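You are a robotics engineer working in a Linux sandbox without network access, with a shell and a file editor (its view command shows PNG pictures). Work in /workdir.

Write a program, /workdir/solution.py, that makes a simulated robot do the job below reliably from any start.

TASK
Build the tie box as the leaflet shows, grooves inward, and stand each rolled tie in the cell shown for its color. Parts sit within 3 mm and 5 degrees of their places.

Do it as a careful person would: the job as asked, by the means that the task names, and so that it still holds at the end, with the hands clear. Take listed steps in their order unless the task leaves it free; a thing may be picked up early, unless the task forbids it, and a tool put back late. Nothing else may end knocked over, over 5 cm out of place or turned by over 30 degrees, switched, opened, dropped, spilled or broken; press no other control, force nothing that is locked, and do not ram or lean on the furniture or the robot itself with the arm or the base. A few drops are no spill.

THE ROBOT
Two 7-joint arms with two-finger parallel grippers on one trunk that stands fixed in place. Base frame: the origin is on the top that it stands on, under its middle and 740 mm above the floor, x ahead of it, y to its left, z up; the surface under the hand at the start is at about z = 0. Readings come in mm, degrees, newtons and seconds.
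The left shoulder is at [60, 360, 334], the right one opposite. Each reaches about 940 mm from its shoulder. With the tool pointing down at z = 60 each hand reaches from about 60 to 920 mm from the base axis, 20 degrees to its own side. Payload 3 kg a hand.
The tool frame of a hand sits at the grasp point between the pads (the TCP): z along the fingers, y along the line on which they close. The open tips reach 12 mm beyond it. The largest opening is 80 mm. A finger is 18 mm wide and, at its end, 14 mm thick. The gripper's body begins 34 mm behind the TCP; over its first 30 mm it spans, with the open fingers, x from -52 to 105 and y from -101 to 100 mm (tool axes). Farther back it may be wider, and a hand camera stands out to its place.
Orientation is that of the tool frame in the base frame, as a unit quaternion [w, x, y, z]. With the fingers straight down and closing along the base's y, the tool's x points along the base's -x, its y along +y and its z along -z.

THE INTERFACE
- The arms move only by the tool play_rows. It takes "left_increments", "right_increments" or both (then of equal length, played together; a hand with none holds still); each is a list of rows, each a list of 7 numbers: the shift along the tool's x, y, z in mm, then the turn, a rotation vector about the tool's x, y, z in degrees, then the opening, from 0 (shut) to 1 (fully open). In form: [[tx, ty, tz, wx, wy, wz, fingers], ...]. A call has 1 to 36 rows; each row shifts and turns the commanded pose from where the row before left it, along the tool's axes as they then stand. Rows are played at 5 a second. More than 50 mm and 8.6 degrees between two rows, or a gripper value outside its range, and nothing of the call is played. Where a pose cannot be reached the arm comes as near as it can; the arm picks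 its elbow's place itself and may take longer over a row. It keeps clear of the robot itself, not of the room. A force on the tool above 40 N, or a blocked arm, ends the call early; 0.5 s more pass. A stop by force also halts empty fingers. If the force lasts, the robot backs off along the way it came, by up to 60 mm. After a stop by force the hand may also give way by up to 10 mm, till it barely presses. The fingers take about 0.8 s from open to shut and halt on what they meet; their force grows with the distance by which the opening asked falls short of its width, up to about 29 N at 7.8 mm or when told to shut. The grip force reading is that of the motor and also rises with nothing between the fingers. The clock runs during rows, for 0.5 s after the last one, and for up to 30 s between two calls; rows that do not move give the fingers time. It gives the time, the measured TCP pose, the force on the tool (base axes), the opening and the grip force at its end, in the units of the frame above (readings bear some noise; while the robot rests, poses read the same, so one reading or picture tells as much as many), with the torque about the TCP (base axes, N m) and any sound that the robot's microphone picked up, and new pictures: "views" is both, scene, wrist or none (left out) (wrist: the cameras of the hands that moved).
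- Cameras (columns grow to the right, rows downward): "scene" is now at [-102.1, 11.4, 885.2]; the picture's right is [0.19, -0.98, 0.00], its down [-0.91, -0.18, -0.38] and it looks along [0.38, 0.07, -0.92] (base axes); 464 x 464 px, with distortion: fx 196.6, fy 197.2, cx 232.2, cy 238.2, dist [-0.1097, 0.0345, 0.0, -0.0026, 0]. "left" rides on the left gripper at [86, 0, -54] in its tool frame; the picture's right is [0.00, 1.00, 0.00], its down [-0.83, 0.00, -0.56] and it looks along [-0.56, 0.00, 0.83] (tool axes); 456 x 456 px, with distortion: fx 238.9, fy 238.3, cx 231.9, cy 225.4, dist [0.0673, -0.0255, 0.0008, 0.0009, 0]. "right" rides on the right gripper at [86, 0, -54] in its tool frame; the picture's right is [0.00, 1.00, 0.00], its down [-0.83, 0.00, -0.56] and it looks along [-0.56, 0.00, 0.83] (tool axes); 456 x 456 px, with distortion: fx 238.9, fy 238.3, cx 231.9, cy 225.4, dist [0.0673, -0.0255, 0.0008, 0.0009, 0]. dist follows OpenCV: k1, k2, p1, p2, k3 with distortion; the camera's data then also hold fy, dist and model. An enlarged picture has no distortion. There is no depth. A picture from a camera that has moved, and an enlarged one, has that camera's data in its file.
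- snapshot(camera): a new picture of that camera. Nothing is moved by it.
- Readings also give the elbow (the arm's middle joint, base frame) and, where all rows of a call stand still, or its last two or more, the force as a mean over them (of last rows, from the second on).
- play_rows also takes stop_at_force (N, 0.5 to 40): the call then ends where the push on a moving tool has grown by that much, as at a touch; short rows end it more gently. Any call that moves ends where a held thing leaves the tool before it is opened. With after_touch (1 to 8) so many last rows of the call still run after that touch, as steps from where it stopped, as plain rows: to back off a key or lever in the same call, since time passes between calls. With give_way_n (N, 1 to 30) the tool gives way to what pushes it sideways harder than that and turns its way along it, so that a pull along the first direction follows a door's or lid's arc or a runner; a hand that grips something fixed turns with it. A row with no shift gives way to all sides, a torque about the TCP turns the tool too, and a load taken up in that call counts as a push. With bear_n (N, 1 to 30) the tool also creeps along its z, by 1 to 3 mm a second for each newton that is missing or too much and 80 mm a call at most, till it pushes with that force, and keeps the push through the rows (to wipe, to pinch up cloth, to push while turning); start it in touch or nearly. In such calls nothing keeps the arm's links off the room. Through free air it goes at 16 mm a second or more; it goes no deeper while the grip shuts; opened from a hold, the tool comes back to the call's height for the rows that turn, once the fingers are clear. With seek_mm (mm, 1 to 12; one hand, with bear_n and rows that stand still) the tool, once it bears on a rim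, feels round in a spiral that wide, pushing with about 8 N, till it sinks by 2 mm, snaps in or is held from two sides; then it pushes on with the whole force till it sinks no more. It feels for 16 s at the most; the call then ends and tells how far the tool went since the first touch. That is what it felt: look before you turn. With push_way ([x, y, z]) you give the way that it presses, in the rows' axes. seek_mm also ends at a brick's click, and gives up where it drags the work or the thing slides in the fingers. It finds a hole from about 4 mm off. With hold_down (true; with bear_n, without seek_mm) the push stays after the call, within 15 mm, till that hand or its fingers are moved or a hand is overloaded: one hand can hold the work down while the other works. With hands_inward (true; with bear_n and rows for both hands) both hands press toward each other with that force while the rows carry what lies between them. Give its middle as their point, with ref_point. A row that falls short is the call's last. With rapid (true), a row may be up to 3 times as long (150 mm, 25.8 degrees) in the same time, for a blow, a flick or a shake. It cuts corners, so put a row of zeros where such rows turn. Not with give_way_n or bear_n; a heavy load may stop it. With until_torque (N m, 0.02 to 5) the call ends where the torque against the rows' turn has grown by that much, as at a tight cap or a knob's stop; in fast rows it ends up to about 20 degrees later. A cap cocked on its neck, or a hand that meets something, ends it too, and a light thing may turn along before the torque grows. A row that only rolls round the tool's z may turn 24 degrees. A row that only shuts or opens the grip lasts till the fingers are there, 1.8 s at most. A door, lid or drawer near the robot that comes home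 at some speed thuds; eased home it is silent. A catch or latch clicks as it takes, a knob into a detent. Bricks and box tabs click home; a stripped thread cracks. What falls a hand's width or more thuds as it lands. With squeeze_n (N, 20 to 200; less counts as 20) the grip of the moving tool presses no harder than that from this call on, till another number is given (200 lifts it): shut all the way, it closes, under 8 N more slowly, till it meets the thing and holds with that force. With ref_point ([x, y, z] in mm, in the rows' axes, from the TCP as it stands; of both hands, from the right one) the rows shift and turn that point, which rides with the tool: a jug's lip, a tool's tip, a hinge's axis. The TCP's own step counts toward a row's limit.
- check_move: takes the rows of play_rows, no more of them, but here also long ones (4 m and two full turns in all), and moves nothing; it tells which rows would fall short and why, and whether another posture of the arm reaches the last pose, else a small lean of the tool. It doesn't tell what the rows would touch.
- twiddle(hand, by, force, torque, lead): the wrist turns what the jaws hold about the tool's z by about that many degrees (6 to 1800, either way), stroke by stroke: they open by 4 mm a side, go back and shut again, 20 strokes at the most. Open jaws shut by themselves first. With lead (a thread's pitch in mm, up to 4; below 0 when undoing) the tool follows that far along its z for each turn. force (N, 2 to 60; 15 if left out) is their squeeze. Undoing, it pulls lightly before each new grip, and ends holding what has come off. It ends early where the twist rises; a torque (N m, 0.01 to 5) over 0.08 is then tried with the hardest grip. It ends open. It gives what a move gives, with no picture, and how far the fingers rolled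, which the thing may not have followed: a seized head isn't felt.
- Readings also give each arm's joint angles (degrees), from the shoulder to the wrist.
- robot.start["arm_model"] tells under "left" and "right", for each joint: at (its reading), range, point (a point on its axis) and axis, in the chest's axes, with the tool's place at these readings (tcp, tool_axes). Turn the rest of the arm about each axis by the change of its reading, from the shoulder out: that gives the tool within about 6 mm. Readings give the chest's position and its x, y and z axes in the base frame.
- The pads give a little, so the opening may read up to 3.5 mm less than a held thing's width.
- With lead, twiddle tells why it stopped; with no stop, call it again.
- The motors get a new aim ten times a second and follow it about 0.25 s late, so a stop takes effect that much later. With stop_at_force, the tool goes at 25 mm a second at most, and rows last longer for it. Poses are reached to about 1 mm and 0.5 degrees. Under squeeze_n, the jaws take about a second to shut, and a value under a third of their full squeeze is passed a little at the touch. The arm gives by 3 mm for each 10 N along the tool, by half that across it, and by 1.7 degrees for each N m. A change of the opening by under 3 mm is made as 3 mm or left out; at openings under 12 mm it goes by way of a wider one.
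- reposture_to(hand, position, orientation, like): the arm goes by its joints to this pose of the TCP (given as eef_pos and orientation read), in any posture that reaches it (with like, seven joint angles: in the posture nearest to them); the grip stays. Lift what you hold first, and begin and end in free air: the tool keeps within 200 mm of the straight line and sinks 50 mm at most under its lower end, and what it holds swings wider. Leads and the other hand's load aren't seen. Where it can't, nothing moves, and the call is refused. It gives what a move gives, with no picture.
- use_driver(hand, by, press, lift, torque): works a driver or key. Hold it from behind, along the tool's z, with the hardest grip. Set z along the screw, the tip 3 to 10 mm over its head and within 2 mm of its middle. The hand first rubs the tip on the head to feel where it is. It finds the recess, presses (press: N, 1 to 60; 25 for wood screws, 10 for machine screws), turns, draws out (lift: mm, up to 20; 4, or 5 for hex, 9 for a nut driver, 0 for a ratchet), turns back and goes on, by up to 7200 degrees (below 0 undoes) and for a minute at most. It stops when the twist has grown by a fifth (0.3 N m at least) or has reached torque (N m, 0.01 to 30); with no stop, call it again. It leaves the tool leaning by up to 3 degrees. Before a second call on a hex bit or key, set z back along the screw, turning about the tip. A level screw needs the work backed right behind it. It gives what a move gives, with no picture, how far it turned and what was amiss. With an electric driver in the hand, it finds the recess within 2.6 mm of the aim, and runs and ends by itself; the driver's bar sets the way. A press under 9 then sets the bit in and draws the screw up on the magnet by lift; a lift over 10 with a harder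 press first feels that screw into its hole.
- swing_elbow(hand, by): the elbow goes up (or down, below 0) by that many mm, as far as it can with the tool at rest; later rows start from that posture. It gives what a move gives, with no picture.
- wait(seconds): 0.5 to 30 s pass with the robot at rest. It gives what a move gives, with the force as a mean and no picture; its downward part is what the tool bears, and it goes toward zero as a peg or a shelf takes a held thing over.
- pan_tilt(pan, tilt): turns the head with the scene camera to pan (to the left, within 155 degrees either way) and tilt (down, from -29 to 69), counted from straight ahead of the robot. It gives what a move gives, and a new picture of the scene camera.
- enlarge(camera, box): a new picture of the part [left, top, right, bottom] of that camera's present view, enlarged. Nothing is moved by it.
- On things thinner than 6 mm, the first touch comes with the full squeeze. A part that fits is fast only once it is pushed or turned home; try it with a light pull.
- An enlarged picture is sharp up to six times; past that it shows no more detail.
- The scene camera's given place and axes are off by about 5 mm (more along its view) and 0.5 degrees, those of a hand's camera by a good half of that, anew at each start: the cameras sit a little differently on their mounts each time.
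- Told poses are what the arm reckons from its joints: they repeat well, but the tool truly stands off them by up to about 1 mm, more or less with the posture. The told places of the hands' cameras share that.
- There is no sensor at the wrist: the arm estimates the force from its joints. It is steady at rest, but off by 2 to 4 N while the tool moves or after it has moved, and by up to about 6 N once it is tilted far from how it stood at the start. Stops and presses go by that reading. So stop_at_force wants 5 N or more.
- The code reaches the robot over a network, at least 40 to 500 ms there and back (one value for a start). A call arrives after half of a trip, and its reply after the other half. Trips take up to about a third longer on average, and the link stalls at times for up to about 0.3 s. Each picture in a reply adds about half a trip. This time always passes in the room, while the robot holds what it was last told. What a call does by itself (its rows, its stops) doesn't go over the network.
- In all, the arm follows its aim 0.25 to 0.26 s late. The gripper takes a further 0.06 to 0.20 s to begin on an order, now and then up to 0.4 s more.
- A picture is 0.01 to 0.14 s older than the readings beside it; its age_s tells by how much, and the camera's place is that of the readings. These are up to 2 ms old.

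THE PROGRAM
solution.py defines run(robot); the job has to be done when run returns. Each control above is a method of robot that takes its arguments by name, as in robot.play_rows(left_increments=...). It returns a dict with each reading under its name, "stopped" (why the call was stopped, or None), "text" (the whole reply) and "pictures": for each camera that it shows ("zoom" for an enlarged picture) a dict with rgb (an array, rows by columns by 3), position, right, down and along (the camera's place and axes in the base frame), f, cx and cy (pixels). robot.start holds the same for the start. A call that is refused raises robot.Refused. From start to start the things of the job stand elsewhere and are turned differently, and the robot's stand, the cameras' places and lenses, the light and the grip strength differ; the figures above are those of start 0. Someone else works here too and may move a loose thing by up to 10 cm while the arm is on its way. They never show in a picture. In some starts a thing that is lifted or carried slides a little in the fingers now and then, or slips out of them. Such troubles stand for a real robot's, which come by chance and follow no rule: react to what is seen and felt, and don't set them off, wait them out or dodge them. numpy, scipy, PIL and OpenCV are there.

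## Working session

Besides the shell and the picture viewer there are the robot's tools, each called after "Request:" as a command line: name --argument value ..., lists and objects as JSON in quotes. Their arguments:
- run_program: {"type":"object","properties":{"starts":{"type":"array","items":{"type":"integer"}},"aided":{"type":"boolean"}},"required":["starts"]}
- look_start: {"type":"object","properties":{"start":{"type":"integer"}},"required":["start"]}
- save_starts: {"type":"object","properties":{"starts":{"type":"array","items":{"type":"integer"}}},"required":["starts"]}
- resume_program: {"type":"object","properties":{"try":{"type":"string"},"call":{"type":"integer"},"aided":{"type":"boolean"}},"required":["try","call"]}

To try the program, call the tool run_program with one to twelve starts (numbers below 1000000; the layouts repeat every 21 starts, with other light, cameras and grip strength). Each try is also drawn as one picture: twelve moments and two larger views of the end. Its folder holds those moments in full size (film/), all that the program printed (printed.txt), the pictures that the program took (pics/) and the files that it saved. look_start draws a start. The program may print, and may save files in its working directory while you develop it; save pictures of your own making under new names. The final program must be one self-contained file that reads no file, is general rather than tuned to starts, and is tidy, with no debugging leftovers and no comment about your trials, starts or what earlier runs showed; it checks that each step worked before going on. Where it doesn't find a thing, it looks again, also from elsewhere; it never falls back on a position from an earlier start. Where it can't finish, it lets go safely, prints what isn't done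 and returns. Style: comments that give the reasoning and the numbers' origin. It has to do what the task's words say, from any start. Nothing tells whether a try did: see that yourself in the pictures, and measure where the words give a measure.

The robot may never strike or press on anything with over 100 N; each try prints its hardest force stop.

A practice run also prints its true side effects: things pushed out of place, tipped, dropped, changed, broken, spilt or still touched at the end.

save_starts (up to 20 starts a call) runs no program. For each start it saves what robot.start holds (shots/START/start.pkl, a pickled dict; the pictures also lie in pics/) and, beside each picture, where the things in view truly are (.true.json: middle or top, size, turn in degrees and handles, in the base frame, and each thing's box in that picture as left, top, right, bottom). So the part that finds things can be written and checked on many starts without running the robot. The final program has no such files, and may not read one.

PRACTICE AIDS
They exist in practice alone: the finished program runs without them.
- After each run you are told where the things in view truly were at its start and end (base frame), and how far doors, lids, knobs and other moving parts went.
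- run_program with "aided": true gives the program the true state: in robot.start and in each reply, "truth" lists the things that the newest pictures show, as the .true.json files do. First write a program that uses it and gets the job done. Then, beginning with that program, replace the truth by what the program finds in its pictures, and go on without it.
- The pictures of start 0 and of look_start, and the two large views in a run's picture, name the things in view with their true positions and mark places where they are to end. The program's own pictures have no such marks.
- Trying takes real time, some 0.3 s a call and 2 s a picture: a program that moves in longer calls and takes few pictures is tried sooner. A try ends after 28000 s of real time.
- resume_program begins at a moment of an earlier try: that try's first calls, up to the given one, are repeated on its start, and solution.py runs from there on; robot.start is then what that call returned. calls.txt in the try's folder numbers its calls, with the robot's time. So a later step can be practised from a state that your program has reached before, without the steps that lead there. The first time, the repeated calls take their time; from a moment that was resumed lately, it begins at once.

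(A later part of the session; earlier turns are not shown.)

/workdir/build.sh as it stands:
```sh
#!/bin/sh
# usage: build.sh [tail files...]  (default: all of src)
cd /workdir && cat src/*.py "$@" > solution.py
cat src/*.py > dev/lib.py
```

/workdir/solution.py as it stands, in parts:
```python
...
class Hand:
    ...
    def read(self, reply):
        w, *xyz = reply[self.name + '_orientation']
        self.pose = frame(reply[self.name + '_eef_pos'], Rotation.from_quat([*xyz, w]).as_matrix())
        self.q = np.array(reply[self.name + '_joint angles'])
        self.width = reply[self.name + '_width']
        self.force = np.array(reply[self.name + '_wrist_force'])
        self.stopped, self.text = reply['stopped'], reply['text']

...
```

```bash
cd /workdir && sed -n 260,500p src/h_build.py; cat dev/log.py dev/main.py dev/replay.py; cat tmp/v.py
```

```text
        thing, shape = hand.held, hand.held.shape
        self.travel(hand, move.place[0])
        self.watch(hand, 6)
        place = min(same_poses(shape, place), key=lambda pose: norm(difference(move.target, self.base.pose @ pose)[3:]))
        seat = self.fitted(shape, place)
        rim = raised(seat, rim_of(shape))
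        if thing.name in BOARDS:
            self.enter_board(hand, rim)
        elif shape is POST:    # the peg's tip is tapered
            self.enter(hand, lambda height: raised(rim, height), np.zeros(3), (.6, .6, 1), 2 * np.array(AROUND))
        else:
            self.hover(hand, lambda height: raised(rim, height + 2), np.zeros(3), (.8, .8, 2))
        self.lower(hand, seat)
        thing.place, thing.seat = place, seat
        self.let_go(hand, self.base.pose @ seat, (move.place[1] - move.target @ move.grip)[:3, 3])
        self.review(hand, thing)

    def review(self, hand, thing):
        """Measures the part that the hand has just left."""
        picture = self.shoot(hand)
        if self.find_box(hand, picture, 2):
            self.find_seat(thing, picture)
            self.put_base(level(self.base.pose))

    @staticmethod
    def fault(thing):
        """How badly a part sits, as a share of the 3 mm and 5 degrees that the task allows."""
        off = difference(thing.place, thing.seat)
        return max(norm(off[:3]) / 3, norm(off[3:]) / 5)

    def adjust(self, thing):
        """Takes hold of a part that sits badly in the box and sets it right."""
        shape, goal = thing.shape, self.base.pose @ thing.place
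        # The jaws close square to the part's place, which turns a twisted post back; there they stay over the walls.
        square = frame(thing.pose[:3, 3] + (0, 0, 13 * (shape is POST)), goal[:3, :3])
        grasps = [(cost, same @ grip) for cost, grip in grips(shape) for same in same_poses(shape, square)]
        width = shape.thickness + LET_GO + 2 * (shape is POST)
        hand, grasp, (posture, above) = self.approach(grasps, width, [thing], 72)
        log('===== adjust', thing.name, hand.name, difference(thing.place, thing.seat))  #D
        hand.grip(width)
        self.travel(hand, posture)
        before = thing.pose
        self.review(hand, thing)
        grasp, above = (frame((thing.pose - before)[:3, 3]) @ pose for pose in (grasp, above))
        self.close_on(hand, above, grasp, shape.thickness)
        shift = (self.base.pose @ thing.place - thing.pose)[:3, 3]
        if shape.round:
            hand.move(raised(grasp, 3), frame(shift + (0, 0, 3)) @ grasp)
        hand.move(frame(shift - (0, 0, 1.5)) @ grasp, stop_at_force=10)
        hand.grip(width)
        hand.move(frame(shift) @ above)
        thing.seat = thing.place
        self.put_base(self.base.pose)
        self.review(hand, thing)


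class Job(Builder):
    """Works through the leaflet's steps, makes room where a hand has none, and tries again after a mishap."""

    def set_down(self, hand, goal=None):
        """Stands the held part on the table, if `goal` is given so that it can be carried there well."""
        thing, shape = hand.held, hand.held.shape
        space, options = self.space(hand, shape.thickness + LET_GO), []
        for spot, yaw in itertools.product(self.free_spots(shape, 4), range(0, 360, 30)):
            pose = upright(*spot, 0, yaw)
            cost, posture, above = space.way_down(pose @ inv(hand.in_hand), 60)
            if posture is not None:
                options.append((cost, pose, posture, above))
        if not options:
            raise Trouble(f'no room to put the {thing.name} down')
        options.sort(key=lambda option: option[0])
        if goal is not None:
            options = sorted(options[:24:2], key=lambda o: o[0] + self.plan(Thing(thing.name, shape, o[1]), [goal])[0].cost)
        _, pose, posture, above = options[0]
        log('===== set down', thing.name, hand.name, pose[:2, 3], yaw_of(pose))  #D
        self.travel(hand, posture)
        if not shape.round:
            self.find_load(hand, self.shoot(hand), 6)
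        grasp = pose @ inv(hand.in_hand)
        hand.move(raised(grasp, 12))
        hand.move(raised(grasp, -2), stop_at_force=8)
        self.let_go(hand, level(hand.pose @ hand.in_hand), (above - grasp)[:3, 3])
        self.locate(self.shoot(hand, thing.corners(12)), thing, 6)

    def set_aside(self, thing, goal=None):
        """Moves a part to a free spot; False if no hand can take it."""
        move = self.plan(thing, [thing.pose])[0]
        if move.hand and self.take(thing, move):
            self.set_down(move.hand, goal)
        return bool(move.hand)

    def make_way(self, part, goal):
        """Clears what keeps the hands from carrying the part to the goal, or else puts it where another grip is possible."""
        others = sorted((thing for thing in self.loose() if thing is not part),
                        key=lambda thing: min(norm((thing.pose - pose)[:3, 3]) for pose in (part.pose, goal)))[:5]
        for count in range(1, len(others) + 1):
            if self.plan(part, [goal], others[:count])[0].hand:
                if any(self.set_aside(thing) for thing in others[:count][::-1]):
                    return
        if not self.set_aside(part, goal):
            raise Trouble(f'cannot reach the {part.name}')

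    def slide_base(self):
        """Draws the base away from the arms' feet if a peg stands so near one that the hands have no room there.

        It is pulled by a peg and nearly along the diagonal through that peg, so that it trails without turning.
        """
        def crowding(pose):    # about the cost of planning a post onto the worst peg
            feet = np.array([hand.arm.shoulder[:2] for hand in self.hands] + [(0, 0)])
            return max(200 - norm(apply(pose, ring(PEGS, [0]))[:, None, :2] - feet).min(), 0) ** 2 / 50

        def in_the_way(shift, things):
            swept = [self.base.solids[0].moved(frame(share * shift)) for share in (.5, 1)]
            points = apply(self.base.pose, lattice(np.linspace(-127, 127, 27), np.linspace(-91, 91, 19), [10]))
            gaps = [min(solid.distance(points + share * shift).min() for solid in thing.solids for share in (.5, 1)) for thing in things]
            return swept, [thing for thing, gap in zip(things, gaps) if gap < 9]

        fixed = [thing for thing in self.things if thing is not self.base and thing not in self.loose()]
        best = crowding(self.base.pose) - 10, None, None
        for peg, angle, distance in itertools.product(ring(PEGS, [0]), (0, -12, 12, -24, 24), (30, 42, 60, 80, 100)):
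            shift = distance * rot(2, angle) @ self.base.pose[:3, :3] @ peg / norm(peg)
            cost = crowding(frame(shift) @ self.base.pose) + .2 * distance + .2 * abs(angle) + 30 * (distance > 45)
            if cost < best[0] and not in_the_way(shift, fixed)[1]:
                cost += 15 * len(in_the_way(shift, self.loose())[1])
                best = min(best, (cost, peg, shift), key=lambda option: option[0])
        _, peg, shift = best
        if peg is None:
            return
        log('===== slide', crowding(self.base.pose), peg, shift, crowding(frame(shift) @ self.base.pose))  #D
        self.kept_free = in_the_way(shift, [])[0]
        for thing in in_the_way(shift, self.loose())[1]:
            self.set_aside(thing)
        if in_the_way(shift, self.loose())[1]:
            raise Trouble('the base has no room to slide')
        at_peg = frame(peg + (0, 0, FLOOR + 15))
        grasps = [(lean, self.base.pose @ at_peg @ frame((0, 0, lean / 8), rot(2, yaw) @ FINGERS_DOWN @ rot(1, lean)))
                  for lean in (0, 15, 30) for yaw in range(0, 360, 90)]
        grasps = [(cost, grasp) for cost, grasp in grasps
                  if self.space(self.hands[0], 20, [self.base]).hand_gap(frame(shift) @ grasp) > 3]
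        hand, grasp, (posture, above) = self.approach(grasps, 20, [self.base])
        hand.grip(20)
        self.travel(hand, posture)
        before = self.base.pose
        if not self.find_box(hand, self.shoot(hand), 6):
            raise Trouble('lost sight of the base')
        grasp, above = (level(self.base.pose) @ inv(before) @ pose for pose in (grasp, above))
        self.close_on(hand, above, grasp, 8)
        hand.move(frame(shift) @ grasp, stop_at_force=18)
        self.put_base(level(hand.pose @ inv(grasp) @ self.base.pose))
        hand.grip(20)
        hand.move(frame((above - grasp)[:3, 3]) @ hand.aim)
        self.inspect()

    def fill(self, name, places):
        """Puts parts of that name into the places."""
        for _ in range(6 * len(places)):
            free = [place for place in places
                    if not any(norm((thing.place - place)[:3, 3]) < 1 and thing.name == name for thing in self.seated())]
            if not free:
                return
            self.search_table()
            parts = [thing for thing in self.named(name) if thing.seat is None]
            moves = [self.plan(thing, [self.base.pose @ place for place in free]) for thing in parts]
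            costs = np.minimum([[move.cost for move in row] for row in moves], 1e4)
            i, j = min(zip(*linear_sum_assignment(costs)), key=lambda pair: costs[pair])
            move, self.goal = moves[i][j], self.base.pose @ free[j]
            if move.hand is None:
                self.make_way(parts[i], self.goal)
                continue
            log('=====', name, move.hand.name, round(move.cost), 'lean %.0f' % np.degrees(np.arcsin(move.grip[2, 0])), move.grip[:3, 3], free[j][:2, 3])  #D
            if self.take(parts[i], move):
                self.insert(move.hand, move, free[j])
                if name in BOARDS or name == 'corner post' and len(free) == 1:
                    self.inspect()
        raise Trouble(f'cannot bring the {name} to its place')

    def tidy(self):
        """Checks every part of the box and sets right those that have used up over half of their tolerance."""
        for last in False, False, False, True:
            self.inspect()
            faulty = [thing for thing in self.seated() if self.fault(thing) > (1 if last else .66)]
            if not faulty:
                return
            if last:
                raise Trouble('not seated: ' + ', '.join(thing.name for thing in faulty))
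            for thing in faulty:
                self.adjust(thing)

    def recover(self):
        """Brings the hands up and clear, puts down what they hold and looks at the box anew."""
        for hand in self.hands:
            hand.settle()
            if hand.held and hand.width < hand.held.shape.thickness - 4:
                log('DROPPED', hand.held.name, hand.pose[:3, 3])  #D
                hand.held = None
            if not hand.held:
                hand.grip(max(hand.opening, hand.width + LET_GO))
            hand.aim, lift = hand.pose, (165 if hand.held else 125) - hand.pose[2, 3]
            if lift > 0:
                try:
                    hand.move(raised(hand.pose, lift), stop_at_force=15)
                except Trouble:    # no room straight up: back along the fingers
                    hand.move(hand.pose @ frame((0, 0, -min(lift, 60))), stop_at_force=15)
            if hand.held:
                self.set_down(hand, self.goal)
        if self.base:
            self.inspect()

    def persist(self, step, *arguments):
        """Does a step, up to five times if it keeps going wrong."""
        for attempt in range(5):
            try:
                if attempt:
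                    self.recover()
                return step(*arguments)
            except Trouble as trouble:
                log('TROUBLE', traceback.format_exc(-2))  #D
                print(f'{trouble}; trying again' if attempt < 4 else trouble)
        raise Trouble('a step keeps failing')

    def build(self):
        self.goal = None
        self.survey()
        colours = self.read_leaflet()
        self.persist(self.slide_base)
        for name, places in STEPS:
            self.persist(self.fill, name, places)
        self.persist(self.tidy)
        for colour, cell in zip(colours, CELLS):
            self.persist(self.fill, colour + ' tie', [cell])
        self.persist(self.tidy)
        self.park()


import pickle, time, traceback
np.set_printoptions(precision=2, suppress=True, linewidth=220)
LOG = open('log.txt', 'w')
def log(*a):
    print(*a, file=LOG, flush=True)
class Spy:
    def __init__(self, robot):
        self._r, self.start, self.Refused, self.n, self.pic = robot, robot.start, robot.Refused, 0, 0
    def __getattr__(self, name):
        f = getattr(self._r, name)
        def call(**k):
            self.n += 1
            try:
                r = f(**k)
            except self._r.Refused as e:
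                log(f'#{self.n} {name} REFUSED', str(e)[:200], np.array(k.get('like', 0))); raise
            if name == 'reposture_to':
                q = np.array(r[k['hand'] + '_joint angles'])
                log(f'#{self.n} t{r["t"]:.0f} rep {k["hand"][0]}', np.array(k['position']).round(), q.round(), 'OFF %.1f' % np.abs(q - k['like']).max() if np.abs(q - k['like']).max() > 2 else '', r['stopped'] or '')
            elif name == 'play_rows':
                h = 'left' if 'left_increments' in k else 'right'; rows = np.array(k[h + '_increments'])
                log(f'#{self.n} t{r["t"]:.0f} rows {h[0]} {len(rows)}', np.array(r[h + '_eef_pos']), 'F', np.array(r[h + '_wrist_force']), 'w', r[h + '_width'], 
                    *[l[:160] for l in r['text'].split('\n') if not re.match(r'[\w ,]+: [\[\d-]', l) and l.strip() and 'as was asked' not in l][:3], 'STOP' * bool(r['stopped']))
            elif name == 'wait':
                pass
            elif name == 'enlarge':
                log(f'#{self.n} pic', k['camera'], k['box'])
            return r
        return call

_shoot=Lookout.shoot
STATES=open('states.pkl','wb')
def _sh(self,hand=None,points=None):
    p=_shoot(self,hand,points)
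    pickle.dump(dict(call=self.robot.n,hand=hand and hand.name,pose=p.pose,told=p.told,spheres=p.spheres,screens=[(s.pose,s.half,s.radius,m) for s,m in p.screens],
        things=[(t.name,t.pose,t.place,t.seat) for t in self.things],hands=[(h.pose,h.q,h.width,h.held and h.held.name,h.in_hand) for h in self.hands],gripped=[h.gripped for h in self.hands]),STATES); STATES.flush()
    return p
Lookout.shoot=_sh
_cal=calibrate
def calibrate(camera,pictures,base,*a):
    r,v=_cal(camera,pictures,base,*a); n=len(v)*6
    log('CAL',camera.name,v[0],'base',base.pose[:3,3],round(yaw_of(base.pose),2),'px',np.median(np.abs(r.fun[:-n])).round(3),len(r.fun),'own',np.abs(v[2:]).max(0))


def run(robot):
    robot=Spy(robot)
    j=Job(robot)
    try:
        j.build()
    except Exception as e:
        log(traceback.format_exc()); print('FAILED',repr(e))
import sys,glob,pickle,builtins; sys.path.insert(0,'/workdir/dev')
builtins.log=print
from util import *; from truth import *; from draw import *
SH={'corner post':POST,'base':BASE,'rack':RACK,'leaflet':LEAFLET,'spray can':CAN,**BOARDS,**{c+' tie':s for c,s in TIES.items()}}
class R: pass
class Run:
    def __init__(s,run):
        s.dir=f'/workdir/runs/{run}'; s.st={}; f=open(s.dir+'/states.pkl','rb')
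        fs=sorted(glob.glob(s.dir+'/pics/*zoom.png'),key=lambda f:int(f.split('/')[-1].split('_')[0]))
        for fn in fs:
            try: d=pickle.load(f)
            except EOFError: break
            d['file']=fn; s.st[d['call']]=d
        s.start=start(0)
    def at(s,call):
        d=s.st[call]; r=R(); r.start=s.start; j=Job(r); p=Picture(load(d['file'])); p.pose=d['pose']; p.told=d['told']; p.spheres=d['spheres']
        p.screens=[(Solid(a,b,c),m) for a,b,c,m in d['screens']]
        for n,T,place,seat in d['things']:
            t=Thing(n,SH[n],T); t.place,t.seat=place,seat; j.things.append(t)
            if n in('base','rack','leaflet'): setattr(j,n,t)
        hand=None
        for h,(T,q,w,held,ih) in zip(j.hands,d['hands']):
            h.pose,h.q,h.width,h.in_hand=T,q,w,ih
            if held: h.held=Thing(held,SH[held],T@ih)
            if h.name==d['hand']: hand=h
        for h,g in zip(j.hands,d.get('gripped',[])): h.gripped=g
        return j,hand,p
def show(j,h,p,scale=2):
    ts=[j.base]+j.seated()
    if h and h.held: h.held.pose=h.pose@h.in_hand; ts.append(h.held)
    return draw(p,ts,scale)
import sys; sys.path.insert(0,'dev')
from replay import *
r=Run(sys.argv[1]); cols=int(sys.argv[2]); sc=float(sys.argv[3])
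grid([show(*r.at(int(c)),scale=sc) for c in sys.argv[4:]],cols)
```

```bash
cd /workdir && ./build.sh dev/log.py dev/main.py && python -c "import ast;ast.parse(open('solution.py').read())"
```

```text
(no output)
```

Request:
run_program --starts '[7,16,2,17,4,9]'

```text
start 7: the program ran to its end; ended at 455 s after 303 calls; force stops 0; side effects: tb post2 is still touched; picture: runs/019_start7/film.png
truly, at the start (base frame, mm): tie box base middle [254.0, 289.0, 16.0], turned -78.0 degrees; corner post middle [184.0, 95.0, 30.0], turned -39.0 degrees; corner post middle [184.0, 21.0, 30.0], turned 171.0 degrees; corner post middle [286.0, -144.0, 30.0], turned 84.0 degrees; corner post middle [160.0, -93.0, 30.0], turned -109.0 degrees; long wall middle [144.0, 681.0, 33.0], turned 34.0 degrees; long wall middle [164.0, 651.0, 33.0], turned 34.0 degrees; long divider middle [184.0, 622.0, 31.0], turned 34.0 degrees; short wall middle [205.0, 592.0, 33.0], turned 34.0 degrees; short wall middle [225.0, 562.0, 33.0], turned 34.0 degrees; cross divider middle [245.0, 532.0, 31.0], turned 34.0 degrees; cross divider middle [265.0, 503.0, 31.0], turned 34.0 degrees; red silk tie middle [247.0, -31.0, 38.0], turned -110.0 degrees; blue silk tie middle [341.0, 32.0, 38.0], turned 159.0 degrees; yellow silk tie middle [424.0, -79.0, 38.0], turned 74.0 degrees; green silk tie middle [255.0, -267.0, 38.0], turned -157.0 degrees
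truly, at the end (base frame, mm): tie box base middle [305.0, 205.0, 16.0], turned -79.0 degrees; corner post middle [356.0, 326.0, 48.0], turned -170.0 degrees; corner post middle [255.0, 84.0, 48.0], turned 12.0 degrees; corner post middle [212.0, 297.0, 96.0], turned -79.0 degrees; corner post middle [399.0, 113.0, 48.0], turned 101.0 degrees; long wall middle [144.0, 681.0, 33.0], turned 34.0 degrees; long wall middle [164.0, 651.0, 33.0], turned 34.0 degrees; long divider middle [184.0, 622.0, 31.0], turned 34.0 degrees; short wall middle [205.0, 592.0, 33.0], turned 34.0 degrees; short wall middle [225.0, 562.0, 33.0], turned 34.0 degrees; cross divider middle [245.0, 532.0, 31.0], turned 34.0 degrees; cross divider middle [265.0, 503.0, 31.0], turned 34.0 degrees; red silk tie middle [247.0, -31.0, 38.0], turned -110.0 degrees; blue silk tie middle [341.0, 32.0, 38.0], turned 159.0 degrees; yellow silk tie middle [424.0, -79.0, 38.0], turned 74.0 degrees; green silk tie middle [255.0, -267.0, 38.0], turned -157.0 degrees
the right arm cannot go there; trying again
the right arm cannot go there; trying again
the right arm cannot go there; trying again
the right arm cannot go there: it found no way there; nothing moved; trying again
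the right arm cannot go there
FAILED Trouble('a step keeps failing')

start 16: the program ran to its end; ended at 372 s after 250 calls; force stops 0; side effects: none; picture: runs/019_start16/film.png
truly, at the start (base frame, mm): tie box base middle [222.0, 293.0, 16.0], turned 89.0 degrees; corner post middle [189.0, 84.0, 30.0], turned -173.0 degrees; corner post middle [81.0, 184.0, 30.0], turned -16.0 degrees; corner post middle [349.0, -211.0, 30.0], turned 60.0 degrees; corner post middle [137.0, -161.0, 30.0], turned -132.0 degrees; long wall middle [262.0, 676.0, 33.0], turned 16.0 degrees; long wall middle [272.0, 641.0, 33.0], turned 16.0 degrees; long divider middle [282.0, 606.0, 31.0], turned 16.0 degrees; short wall middle [292.0, 572.0, 33.0], turned 16.0 degrees; short wall middle [302.0, 537.0, 33.0], turned 16.0 degrees; cross divider middle [311.0, 503.0, 31.0], turned 16.0 degrees; cross divider middle [321.0, 468.0, 31.0], turned 16.0 degrees; red silk tie middle [417.0, -91.0, 38.0], turned -95.0 degrees; blue silk tie middle [272.0, 85.0, 38.0], turned -52.0 degrees; yellow silk tie middle [227.0, -21.0, 38.0], turned -37.0 degrees; green silk tie middle [428.0, 11.0, 38.0], turned -107.0 degrees
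truly, at the end (base frame, mm): tie box base middle [298.0, 237.0, 16.0], turned 89.0 degrees; corner post middle [189.0, 84.0, 30.0], turned -173.0 degrees; corner post middle [81.0, 184.0, 30.0], turned -16.0 degrees; corner post middle [349.0, -211.0, 30.0], turned 60.0 degrees; corner post middle [370.0, 127.0, 48.0], turned 89.0 degrees; long wall middle [262.0, 676.0, 33.0], turned 16.0 degrees; long wall middle [272.0, 641.0, 33.0], turned 16.0 degrees; long divider middle [282.0, 606.0, 31.0], turned 16.0 degrees; short wall middle [292.0, 572.0, 33.0], turned 16.0 degrees; short wall middle [302.0, 537.0, 33.0], turned 16.0 degrees; cross divider middle [311.0, 503.0, 31.0], turned 16.0 degrees; cross divider middle [321.0, 468.0, 31.0], turned 16.0 degrees; purple silk tie middle [65.0, -106.0, 38.0], turned 132.0 degrees; white silk tie middle [-5.0, 93.0, 38.0], turned -21.0 degrees
the corner post is not where it was; trying again
the corner post is not where it was; trying again
the corner post is not where it was; trying again
the corner post is not where it was; trying again
the corner post is not where it was
FAILED Trouble('a step keeps failing')

start 2: the program ran to its end; ended at 1417 s after 876 calls; force stops 0; side effects: none; picture: runs/019_start2/film.png
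truly, at the start (base frame, mm): tie box base middle [281.0, 215.0, 16.0], turned -97.0 degrees; corner post middle [419.0, 96.0, 30.0], turned 21.0 degrees; corner post middle [44.0, 165.0, 30.0], turned 89.0 degrees; corner post middle [301.0, -216.0, 30.0], turned 149.0 degrees; corner post middle [405.0, -29.0, 30.0], turned -80.0 degrees; long wall middle [360.0, 601.0, 33.0], turned -34.0 degrees; long wall middle [340.0, 571.0, 33.0], turned -34.0 degrees; long divider middle [320.0, 541.0, 31.0], turned -34.0 degrees; short wall middle [299.0, 511.0, 33.0], turned -34.0 degrees; short wall middle [279.0, 481.0, 33.0], turned -34.0 degrees; cross divider middle [259.0, 452.0, 31.0], turned -34.0 degrees; cross divider middle [239.0, 422.0, 31.0], turned -34.0 degrees; red silk tie middle [234.0, -325.0, 38.0], turned 16.0 degrees; blue silk tie middle [104.0, -47.0, 38.0], turned -120.0 degrees; yellow silk tie middle [268.0, -111.0, 38.0], turned -99.0 degrees; green silk tie middle [161.0, -160.0, 38.0], turned -88.0 degrees
truly, at the end (base frame, mm): tie box base middle [299.0, 178.0, 16.0], turned -97.0 degrees; corner post middle [239.0, 295.0, 48.0], turned -100.0 degrees; corner post middle [213.0, 80.0, 48.0], turned -7.0 degrees; corner post middle [359.0, 62.0, 48.0], turned 83.0 degrees; corner post middle [385.0, 277.0, 48.0], turned 173.0 degrees; long wall middle [372.0, 169.0, 43.0], turned 83.0 degrees; long wall middle [226.0, 187.0, 43.0], turned -97.0 degrees; long divider middle [300.0, 178.0, 41.0], turned -97.0 degrees; short wall middle [287.0, 70.0, 43.0], turned -7.0 degrees; short wall middle [313.0, 286.0, 43.0], turned 173.0 degrees; cross divider middle [304.0, 213.0, 41.0], turned -7.0 degrees; cross divider middle [296.0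, 143.0, 41.0], turned -7.0 degrees; red silk tie middle [272.0, 252.0, 56.0], turned -111.0 degrees; blue silk tie middle [264.0, 182.0, 56.0], turned -127.0 degrees; yellow silk tie middle [255.0, 111.0, 56.0], turned -76.0 degrees; green silk tie middle [341.0, 244.0, 56.0], turned 115.0 degrees
the right arm cannot go there; trying again
the right arm cannot go there; trying again
the right arm cannot go there; trying again
the right arm cannot go there; trying again

start 17: the program ran to its end; ended at 1004 s after 636 calls; force stops 0; side effects: none; picture: runs/019_start17/film.png
truly, at the start (base frame, mm): tie box base middle [319.0, 154.0, 16.0], turned -90.0 degrees; corner post middle [187.0, -70.0, 30.0], turned 50.0 degrees; corner post middle [143.0, 26.0, 30.0], turned -178.0 degrees; corner post middle [257.0, -163.0, 30.0], turned -168.0 degrees; corner post middle [549.0, -185.0, 30.0], turned 34.0 degrees; long wall middle [362.0, 542.0, 33.0], turned -21.0 degrees; long wall middle [349.0, 508.0, 33.0], turned -21.0 degrees; long divider middle [336.0, 475.0, 31.0], turned -21.0 degrees; short wall middle [324.0, 441.0, 33.0], turned -21.0 degrees; short wall middle [311.0, 408.0, 33.0], turned -21.0 degrees; cross divider middle [298.0, 374.0, 31.0], turned -21.0 degrees; cross divider middle [285.0, 340.0, 31.0], turned -21.0 degrees; red silk tie middle [161.0, -252.0, 38.0], turned 94.0 degrees; blue silk tie middle [164.0, 92.0, 38.0], turned 31.0 degrees; yellow silk tie middle [412.0, -399.0, 38.0], turned 114.0 degrees; green silk tie middle [187.0, -378.0, 38.0], turned -2.0 degrees
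truly, at the end (base frame, mm): tie box base middle [319.0, 155.0, 16.0], turned -90.0 degrees; corner post middle [394.0, 47.0, 48.0], turned 90.0 degrees; corner post middle [245.0, 263.0, 48.0], turned -90.0 degrees; corner post middle [247.0, 45.0, 48.0], turned -1.0 degrees; corner post middle [392.0, 264.0, 48.0], turned -179.0 degrees; long wall middle [393.0, 156.0, 43.0], turned 90.0 degrees; long wall middle [246.0, 153.0, 43.0], turned -89.0 degrees; long divider middle [319.0, 155.0, 41.0], turned -89.0 degrees; short wall middle [321.0, 46.0, 43.0], turned 0.0 degrees; short wall middle [318.0, 263.0, 43.0], turned -179.0 degrees; cross divider middle [319.0, 191.0, 41.0], turned 1.0 degrees; cross divider middle [320.0, 119.0, 41.0], turned 1.0 degrees; red silk tie middle [161.0, -252.0, 38.0], turned 94.0 degrees; blue silk tie middle [520.0, -320.0, 38.0], turned -134.0 degrees; yellow silk tie middle [412.0, -399.0, 38.0], turned 114.0 degrees; green silk tie middle [187.0, -378.0, 38.0], turned -2.0 degrees
the left arm cannot go there: it found no way there; nothing moved; trying again
the left arm cannot go there: it found no way there; nothing moved; trying again
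the left arm cannot go there: it found no way there; nothing moved; trying again
the left arm cannot go there: it found no way there; nothing moved; trying again
the left arm cannot go there: it found no way there; nothing moved
FAILED Trouble('a step keeps failing')

start 4: the program ran to its end; ended at 517 s after 301 calls; force stops 0; side effects: tb post3 is still touched; picture: runs/019_start4/film.png
truly, at the start (base frame, mm): tie box base middle [318.0, 212.0, 16.0], turned -88.0 degrees; corner post middle [407.0, -114.0, 30.0], turned -167.0 degrees; corner post middle [272.0, -42.0, 30.0], turned -171.0 degrees; corner post middle [213.0, -21.0, 30.0], turned -129.0 degrees; corner post middle [101.0, 155.0, 30.0], turned 9.0 degrees; long wall middle [263.0, 585.0, 33.0], turned 33.0 degrees; long wall middle [282.0, 555.0, 33.0], turned 33.0 degrees; long divider middle [302.0, 525.0, 31.0], turned 33.0 degrees; short wall middle [322.0, 495.0, 33.0], turned 33.0 degrees; short wall middle [342.0, 464.0, 33.0], turned 33.0 degrees; cross divider middle [361.0, 434.0, 31.0], turned 33.0 degrees; cross divider middle [381.0, 404.0, 31.0], turned 33.0 degrees; red silk tie middle [346.0, -48.0, 38.0], turned 69.0 degrees; blue silk tie middle [308.0, -141.0, 38.0], turned 153.0 degrees; yellow silk tie middle [539.0, 13.0, 38.0], turned -39.0 degrees; green silk tie middle [200.0, -255.0, 38.0], turned 132.0 degrees
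truly, at the end (base frame, mm): tie box base middle [318.0, 212.0, 16.0], turned -88.0 degrees; corner post middle [387.0, 323.0, 48.0], turned -179.0 degrees; corner post middle [242.0, 319.0, 92.0], turned -88.0 degrees; long wall middle [263.0, 585.0, 33.0], turned 33.0 degrees; long wall middle [282.0, 555.0, 33.0], turned 33.0 degrees; long divider middle [302.0, 525.0, 31.0], turned 33.0 degrees; short wall middle [322.0, 495.0, 33.0], turned 33.0 degrees; short wall middle [342.0, 464.0, 33.0], turned 33.0 degrees; cross divider middle [361.0, 434.0, 31.0], turned 33.0 degrees; cross divider middle [381.0, 404.0, 31.0], turned 33.0 degrees; red silk tie middle [346.0, -48.0, 38.0], turned 69.0 degrees; blue silk tie middle [308.0, -141.0, 38.0], turned 153.0 degrees; yellow silk tie middle [539.0, 13.0, 38.0], turned -39.0 degrees; green silk tie middle [200.0, -255.0, 38.0], turned 132.0 degrees; purple silk tie middle [121.0, -86.0, 38.0], turned 129.0 degrees; panel holder middle [322.0, 495.0, 11.0], turned -57.0 degrees
the right arm cannot go there; trying again
the right arm cannot go there; trying again
the right arm cannot go there; trying again
the right arm cannot go there; trying again
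the right arm cannot go there
FAILED Trouble('a step keeps failing')

start 9: the program ran to its end; ended at 1446 s after 870 calls; force stops 4, the hardest at 42 N; side effects: none; picture: runs/019_start9/film.png
truly, at the start (base frame, mm): tie box base middle [302.0, 27.0, 16.0], turned 5.0 degrees; corner post middle [435.0, -203.0, 30.0], turned 166.0 degrees; corner post middle [348.0, -307.0, 30.0], turned 1.0 degrees; corner post middle [234.0, -122.0, 30.0], turned -108.0 degrees; long wall middle [301.0, 388.0, 33.0], turned -25.0 degrees; long wall middle [286.0, 355.0, 33.0], turned -25.0 degrees; long divider middle [271.0, 322.0, 31.0], turned -25.0 degrees; short wall middle [256.0, 290.0, 33.0], turned -25.0 degrees; short wall middle [241.0, 257.0, 33.0], turned -25.0 degrees; cross divider middle [226.0, 224.0, 31.0], turned -25.0 degrees; cross divider middle [211.0, 191.0, 31.0], turned -25.0 degrees; red silk tie middle [497.0, -274.0, 38.0], turned 8.0 degrees; blue silk tie middle [346.0, -156.0, 38.0], turned 148.0 degrees; yellow silk tie middle [280.0, -338.0, 38.0], turned 2.0 degrees; green silk tie middle [479.0, -379.0, 38.0], turned 98.0 degrees; purple silk tie middle [51.0, -164.0, 38.0], turned -15.0 degrees
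truly, at the end (base frame, mm): tie box base middle [302.0, 27.0, 16.0], turned 5.0 degrees; corner post middle [187.0, 90.0, 48.0], turned -88.0 degrees; corner post middle [404.0, 109.0, 48.0], turned -176.0 degrees; corner post middle [416.0, -37.0, 48.0], turned 95.0 degrees; corner post middle [200.0, -55.0, 48.0], turned 3.0 degrees; long wall middle [308.0, -47.0, 43.0], turned 5.0 degrees; long wall middle [295.0, 99.0, 43.0], turned -175.0 degrees; long divider middle [302.0, 27.0, 41.0], turned -175.0 degrees; short wall middle [410.0, 37.0, 43.0], turned 95.0 degrees; short wall middle [194.0, 17.0, 43.0], turned -85.0 degrees; cross divider middle [267.0, 23.0, 41.0], turned 95.0 degrees; cross divider middle [338.0, 30.0, 41.0], turned -85.0 degrees; red silk tie middle [234.0, -15.0, 56.0], turned -121.0 degrees; blue silk tie middle [306.0, -8.0, 56.0], turned 93.0 degrees; yellow silk tie middle [376.0, -4.0, 56.0], turned -83.0 degrees; green silk tie middle [228.0, 56.0, 56.0], turned 178.0 degrees
the left arm was stopped: stopped in row 4 (left hand): the force on the tool passed its limit at 42 N (the readings are from after the stop); the commanded pose is now the measured one; trying again
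the left arm was stopped: stopped in row 4 (left hand): the force on the tool passed its limit at 40 N (the readings are from after the stop); the commanded pose is now the measured one; trying again
the left arm was stopped: stopped in row 4 (left hand): the force on the tool passed its limit at 40 N (the readings are from after the stop); the commanded pose is now the measured one; trying again
the left arm was stopped: stopped in row 4 (left hand): the force on the tool passed its limit at 40 N (the readings are from after the stop); the commanded pose is now the measured one; trying again
no hand can reach there; trying again
no hand can reach there; trying again
no hand can reach there; trying again
no hand can reach there; trying again
no hand can reach there
FAILED Trouble('a step keeps failing')
```

```bash
cd /workdir; for s in 7 4; do echo "--- $s"; grep -nE "=====|PECK|TROUBLE|Trouble|DROPPED|SLID|REFUSED|short by|OFF" runs/019_start$s/log.txt | cut -c1-330 | head -50; done
```

```text
--- 7
12:#15 t19 rep l [318. 400. 147.] [-33.  -5.   8. 157.  27.  69.  16.] OFF 3.5 
20:#25 t33 rep l [-87. 765. 426.] [-106.  -20.   -3.  125.   -1.   80.    1.] OFF 3.8 
21:#27 t37 rep r [529. -60. 384.] [ 25.   2.   5. 107.  10.  75.  28.] OFF 5.4 
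28:#36 t50 rep r [199. 213. 171.] [ 66.  16.   6. 129. -73.  12. -44.] OFF 2.1 
30:#39 t54 rep r [213. 229. 181.] [ 67.  17.   6. 128. -47.  15. -96.] OFF 2.2 
35:#43 t60 rep r [452.  48. 296.] [ 49.  -1.  -1. 129. -14.  38. -98.] OFF 3.8 
68:===== slide 195.25007970139816 [108.5  73.    0. ] [ 55.42 -83.24  -0.01] 21.329550677865242
71:#69 t87 rep l [-87. 765. 426.] [-106.  -20.   -3.  125.   -1.   80.    1.] OFF 3.8 
85:===== corner post right 1 lean 0 [ 0.  0. 51.] [108.5 -73. ]
87:#84 t115 rep r [312. 164. 181.] [ 56.  20.   6. 113.  10.  55.   1.] OFF 2.3 
88:#85 t117 rep r [249. 102. 138.] [ 58.  12.   9. 135.   3.  38. -48.] OFF 3.7 
89:#86 t119 rep r [183.  22. 106.] [ 60.   4.  12. 156.  -3.  20. -97.] OFF 4.9 
101:#94 t129 rep r [268. 101. 209.] [ 57.  -1.   9. 144.   0.  24. -52.] OFF 5.9 
103:#96 t133 rep r [254.  84. 124.] [ 63.  11.   3. 141.  -1.  28.  56.] OFF 3.2 
120:PECK corner post [0. 0. 0.] [0. 0.] [-0.38  0.35  2.65] [ 0.47 -0.31 -4.08] IN [ 0.3  1.  -0.5]
132:===== corner post left 1 lean 0 [ 0.  0. 51.] [108.5  73. ]
138:#116 t161 rep l [159. -93. 106.] [  80.   11.   -2.  145.    1.   24. -122.] OFF 2.5 
148:#124 t171 rep l [338. -93. 197.] [ 58.   5.   1. 139.  -0.  24. -60.] OFF 5.6 
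149:#125 t174 rep l [508.  -7. 302.] [ 47.  -1.  -8. 133.  -4.  24.   5.] OFF 20.6 
162:PECK corner post [0. 0. 0.] [0. 0.] [-0.   -0.04  3.27] [ 0.08  0.11 -4.63] IN [ 0.6 -0.2  2.8]
174:===== corner post right 11 lean 0 [ 0.  0. 51.] [-108.5   73. ]
176:#139 t190 rep l [512. 153. 268.] [ 16.  -3.  10. 132.  -3.  53.  58.] OFF 6.8 
179:#142 t196 rep l [-87. 765. 426.] [-106.  -20.   -3.  125.   -1.   80.    1.] OFF 3.5 
181:#145 t201 rep r [378.  -8. 228.] [  39.   -4.    9.  140.   -0.   44. -104.] OFF 8.1 
182:#146 t203 rep r [184.  95. 106.] [  70.   12.    4.  143.   -2.   25. -154.] OFF 2.3 
192:#154 t213 rep r [264. 238. 118.] [ 63.  31.   8. 109.  -6.  41. -92.] OFF 2.2 
210:PECK corner post [0. 0. 0.] [0. 0.] [-0.2   0.19  2.41] [ 0.07  0.09 -4.58] IN [-0.8  0.3 -0.7]
222:===== corner post right 27 lean 20 [ 0.    0.   53.05] [-108.5  -73. ]
237:#181 t245 rep r [212. 296. 126.] [  43.   38.   33.  112.  -25.   20. -192.] OFF 3.1 
241:#184 t247 rows r 5 [211.8 296.7 115.6] F [ 0.   0.4 -0.7] w 23.9 right hand out of reach, approached as far as the arm can: row 1 (row 1: the arm would meet the robot's body; short by 5.0 mm and 0.0 degrees) right joints allow a turn about the tool's z of: [360.0, -40.0] 
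242:TROUBLE Traceback (most recent call last):
247:    raise Trouble(f'the {self.name} arm cannot go there')
248:<run_path>.Trouble: the right arm cannot go there
252:===== set down corner post right [ 500. -180.] 29.999999999999996
253:#189 t266 rep l [-87. 765. 426.] [-106.  -20.   -3.  125.   -1.   80.    1.] OFF 3.7 
255:#192 t272 rep r [493.  16. 450.] [ 32.  -4.  13. 110. -18.  66. -58.] OFF 6.5 
265:#201 t283 rep r [ 506. -106.  362.] [ 27.  -2.   5. 115.  -6.  75. -14.] OFF 3.3 
272:===== corner post right 29 lean 10 [ 0.    0.   52.04] [-108.5  -73. ]
274:#206 t291 rep r [597. -92. 550.] [ 27.  -8.  -3. 104.  10.  58.   2.] OFF 4.4 
285:#215 t303 rep r [507. -82. 325.] [ 24.  -5.  11. 127. -12.  55. -56.] OFF 5.6 
291:#220 t310 rows r 5 [212.  296.9 116.2] F [ 0.2  0.4 -1. ] w 23.9 right hand out of reach, approached as far as the arm can: row 1 (row 1: the arm would meet the robot's body; short by 7.0 mm and 0.0 degrees) right joints allow a turn about the tool's z of: [180.0, -30.0] 
292:TROUBLE Traceback (most recent call last):
297:    raise Trouble(f'the {self.name} arm cannot go there')
298:<run_path>.Trouble: the right arm cannot go there
302:===== set down corner post right [ 500. -180.] 119.99999999999999
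303:#225 t329 rep l [-87. 765. 426.] [-106.  -20.   -3.  125.   -1.   80.    1.] OFF 3.8 
304:#227 t332 rep r [476. 161. 346.] [  38.   10.   14.  110.  -12.   38. -147.] OFF 3.3 
305:#228 t334 rep r [601. -88. 536.] [ 23. -11.   4. 115. -11.  39. -96.] OFF 3.0 
316:#238 t347 rep r [252. 174. 233.] [  52.    6.   20.  132.  -32.   30. -113.] OFF 2.7 
322:===== corner post right 31 lean 20 [ 0.    0.   53.05] [-108.5  -73. ]
--- 4
11:#14 t21 rep l [346. 155. 187.] [ 30.  -9.   9. 150.  -7.  58. -17.] OFF 3.0 
20:#25 t38 rep l [-88. 765. 426.] [-106.  -20.   -3.  125.   -1.   80.    1.] OFF 3.9 
21:#27 t43 rep r [373. 136. 171.] [ 47.  18.   6. 122.  48.  41.  19.] OFF 2.1 
25:#33 t51 rep r [320. 209. 197.] [ 58.  22.   7. 110.  -4.  49. -52.] OFF 2.7 
27:#36 t56 rep r [263. 136. 171.] [104.  14. -45. 140. -71.  -4. -50.] OFF 3.8 
35:#43 t68 rep r [566. -30. 425.] [ 32.   4.  -4. 103.  19.  69.  24.] OFF 2.7 
64:===== corner post left 2 lean 0 [ 0.  0. 51.] [108.5  73. ]
67:#65 t101 rep l [212. -21. 106.] [ 75.   5.  -6. 154.   1.  21.  29.] OFF 2.7 
78:#74 t114 rep l [370. -94. 272.] [ 64.  -1.  -8. 134.  -2.  33. -36.] OFF 10.6 
79:#75 t116 rep l [525.  -8. 348.] [ 38.  -4.   0. 132.  -3.  23. -95.] OFF 5.6 
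80:#76 t118 rep l [394. 105. 124.] [  38.    3.   -1.  153.    0.   25. -141.] OFF 11.7 
92:PECK corner post [0. 0. 0.] [0. 0.] [-0.26 -0.44  2.5 ] [-0.17 -0.7  -5.1 ] IN [-0.8 -0.9  2.4]
104:===== corner post right 3 lean 0 [ 0.  0. 51.] [108.5 -73. ]
106:#89 t136 rep l [506. 139. 270.] [  31.   -3.   -5.  132.   -1.   53. -107.] OFF 8.2 
107:#90 t140 rep l [516. 518. 323.] [-13.  -9.  -6. 130.  -1.  62. -71.] OFF 3.2 
109:#92 t145 rep l [-88. 765. 426.] [-106.  -20.   -3.  125.   -1.   80.    1.] OFF 3.6 
111:#95 t151 rep r [271. -42. 106.] [  75.    1.  -19.  160.    1.   19. -133.] OFF 10.8 
122:#103 t163 rep r [271.   4. 113.] [ 67.   5.  -7. 152.  -0.  23. -67.] OFF 2.7 
136:PECK corner post [0. 0. 0.] [0. 0.] [-0.02  0.07  2.38] [-0.08 -0.04 -4.06] IN [-1.7  2.1  0. ]
148:===== corner post right 11 lean 0 [ 0.  0. 51.] [-108.5   73. ]
150:#118 t184 rep r [388.   0. 162.] [ 49.  10.  -2. 132.   4.  49.  47.] OFF 2.1 
179:PECK corner post [0. 0. 0.] [0. 0.] [0.15 0.12 2.17] [ 0.37  0.2  -4.59] IN [-2.   2.3  1.7]
191:===== corner post right 30 lean 20 [ 0.    0.   53.05] [-108.5  -73. ]
193:#143 t217 rep r [311. 181. 347.] [ 70.   3. -12. 117.  36.  55.  40.] OFF 3.2 
205:#153 t232 rep r [346. 229. 182.] [ 62.  24.   2. 113.   8.  31. -81.] OFF 3.8 
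206:#154 t235 rep r [472. 226. 235.] [  56.   26.   -2.  105.   -2.   26. -147.] OFF 2.9 
207:#155 t237 rep r [240. 318. 126.] [  56.   37.   19.  106.  -12.   20. -191.] OFF 3.8 
211:#158 t240 rows r 5 [240.4 317.9 118.2] F [-1.   1.9  0. ] w 24.1 right hand out of reach, approached as far as the arm can: row 1 (row 1: the arm would meet the robot's body; short by 8.0 mm and 0.0 degrees) right joints allow a turn about the tool's z of: [200.0, -40.0] 
212:TROUBLE Traceback (most recent call last):
217:    raise Trouble(f'the {self.name} arm cannot go there')
218:<run_path>.Trouble: the right arm cannot go there
222:===== set down corner post right [ 500. -180.] 29.999999999999996
223:#163 t261 rep l [-88. 765. 426.] [-106.  -20.   -3.  125.   -1.   80.    1.] OFF 3.8 
242:===== corner post right 31 lean 10 [ 0.    0.   52.04] [-108.5  -73. ]
256:#190 t306 rep r [414. 272. 252.] [  58.   27.    3.   99.   -3.   36. -159.] OFF 2.0 
261:#194 t310 rows r 5 [240.5 317.9 118.4] F [-1.5  1.   0.9] w 24.1 right hand out of reach, approached as far as the arm can: row 1 (row 1: the arm would meet the robot's body; short by 9.0 mm and 0.0 degrees) right joints allow a turn about the tool's z of: [140.0, -40.0] 
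262:TROUBLE Traceback (most recent call last):
267:    raise Trouble(f'the {self.name} arm cannot go there')
268:<run_path>.Trouble: the right arm cannot go there
272:===== set down corner post right [ 500. -180.] 59.99999999999999
273:#199 t331 rep l [-88. 765. 426.] [-106.  -20.   -4.  125.   -1.   80.    1.] OFF 3.9 
275:#202 t336 rep r [615.  25. 384.] [ 43.   9.  -8. 107.  -5.  40. -95.] OFF 3.5 
285:#211 t351 rep r [370. 242. 234.] [57. 41.  4. 71.  8. 87. 29.] OFF 2.5 
291:===== corner post right 31 lean 30 [ 0.  0. 54.] [-108.5  -73. ]
304:#224 t370 rep r [564.  80. 289.] [ 39.  17.   3. 105.  -9.  46. -74.] OFF 2.6 
305:#225 t372 rep r [495. 234. 275.] [  48.   25.    7.  102.  -16.   26. -129.] OFF 2.4 
306:#226 t375 rep r [361. 362. 267.] [  59.   33.    7.  100.  -25.    5. -181.] OFF 4.9 
307:#227 t376 rep r [241. 318. 127.] [  50.   38.   23.  112.  -18.    5. -189.] OFF 6.2 
311:#230 t379 rows r 5 [241.4 317.8 115.4] F [-2.4  0.6  0.6] w 24.1 right hand out of reach, approached as far as the arm can: row 1 (row 1: the arm would meet the robot's body; short by 5.0 mm and 0.0 degrees) right joints allow a turn about the tool's z of: [250.0, -50.0] 
312:TROUBLE Traceback (most recent call last):
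```

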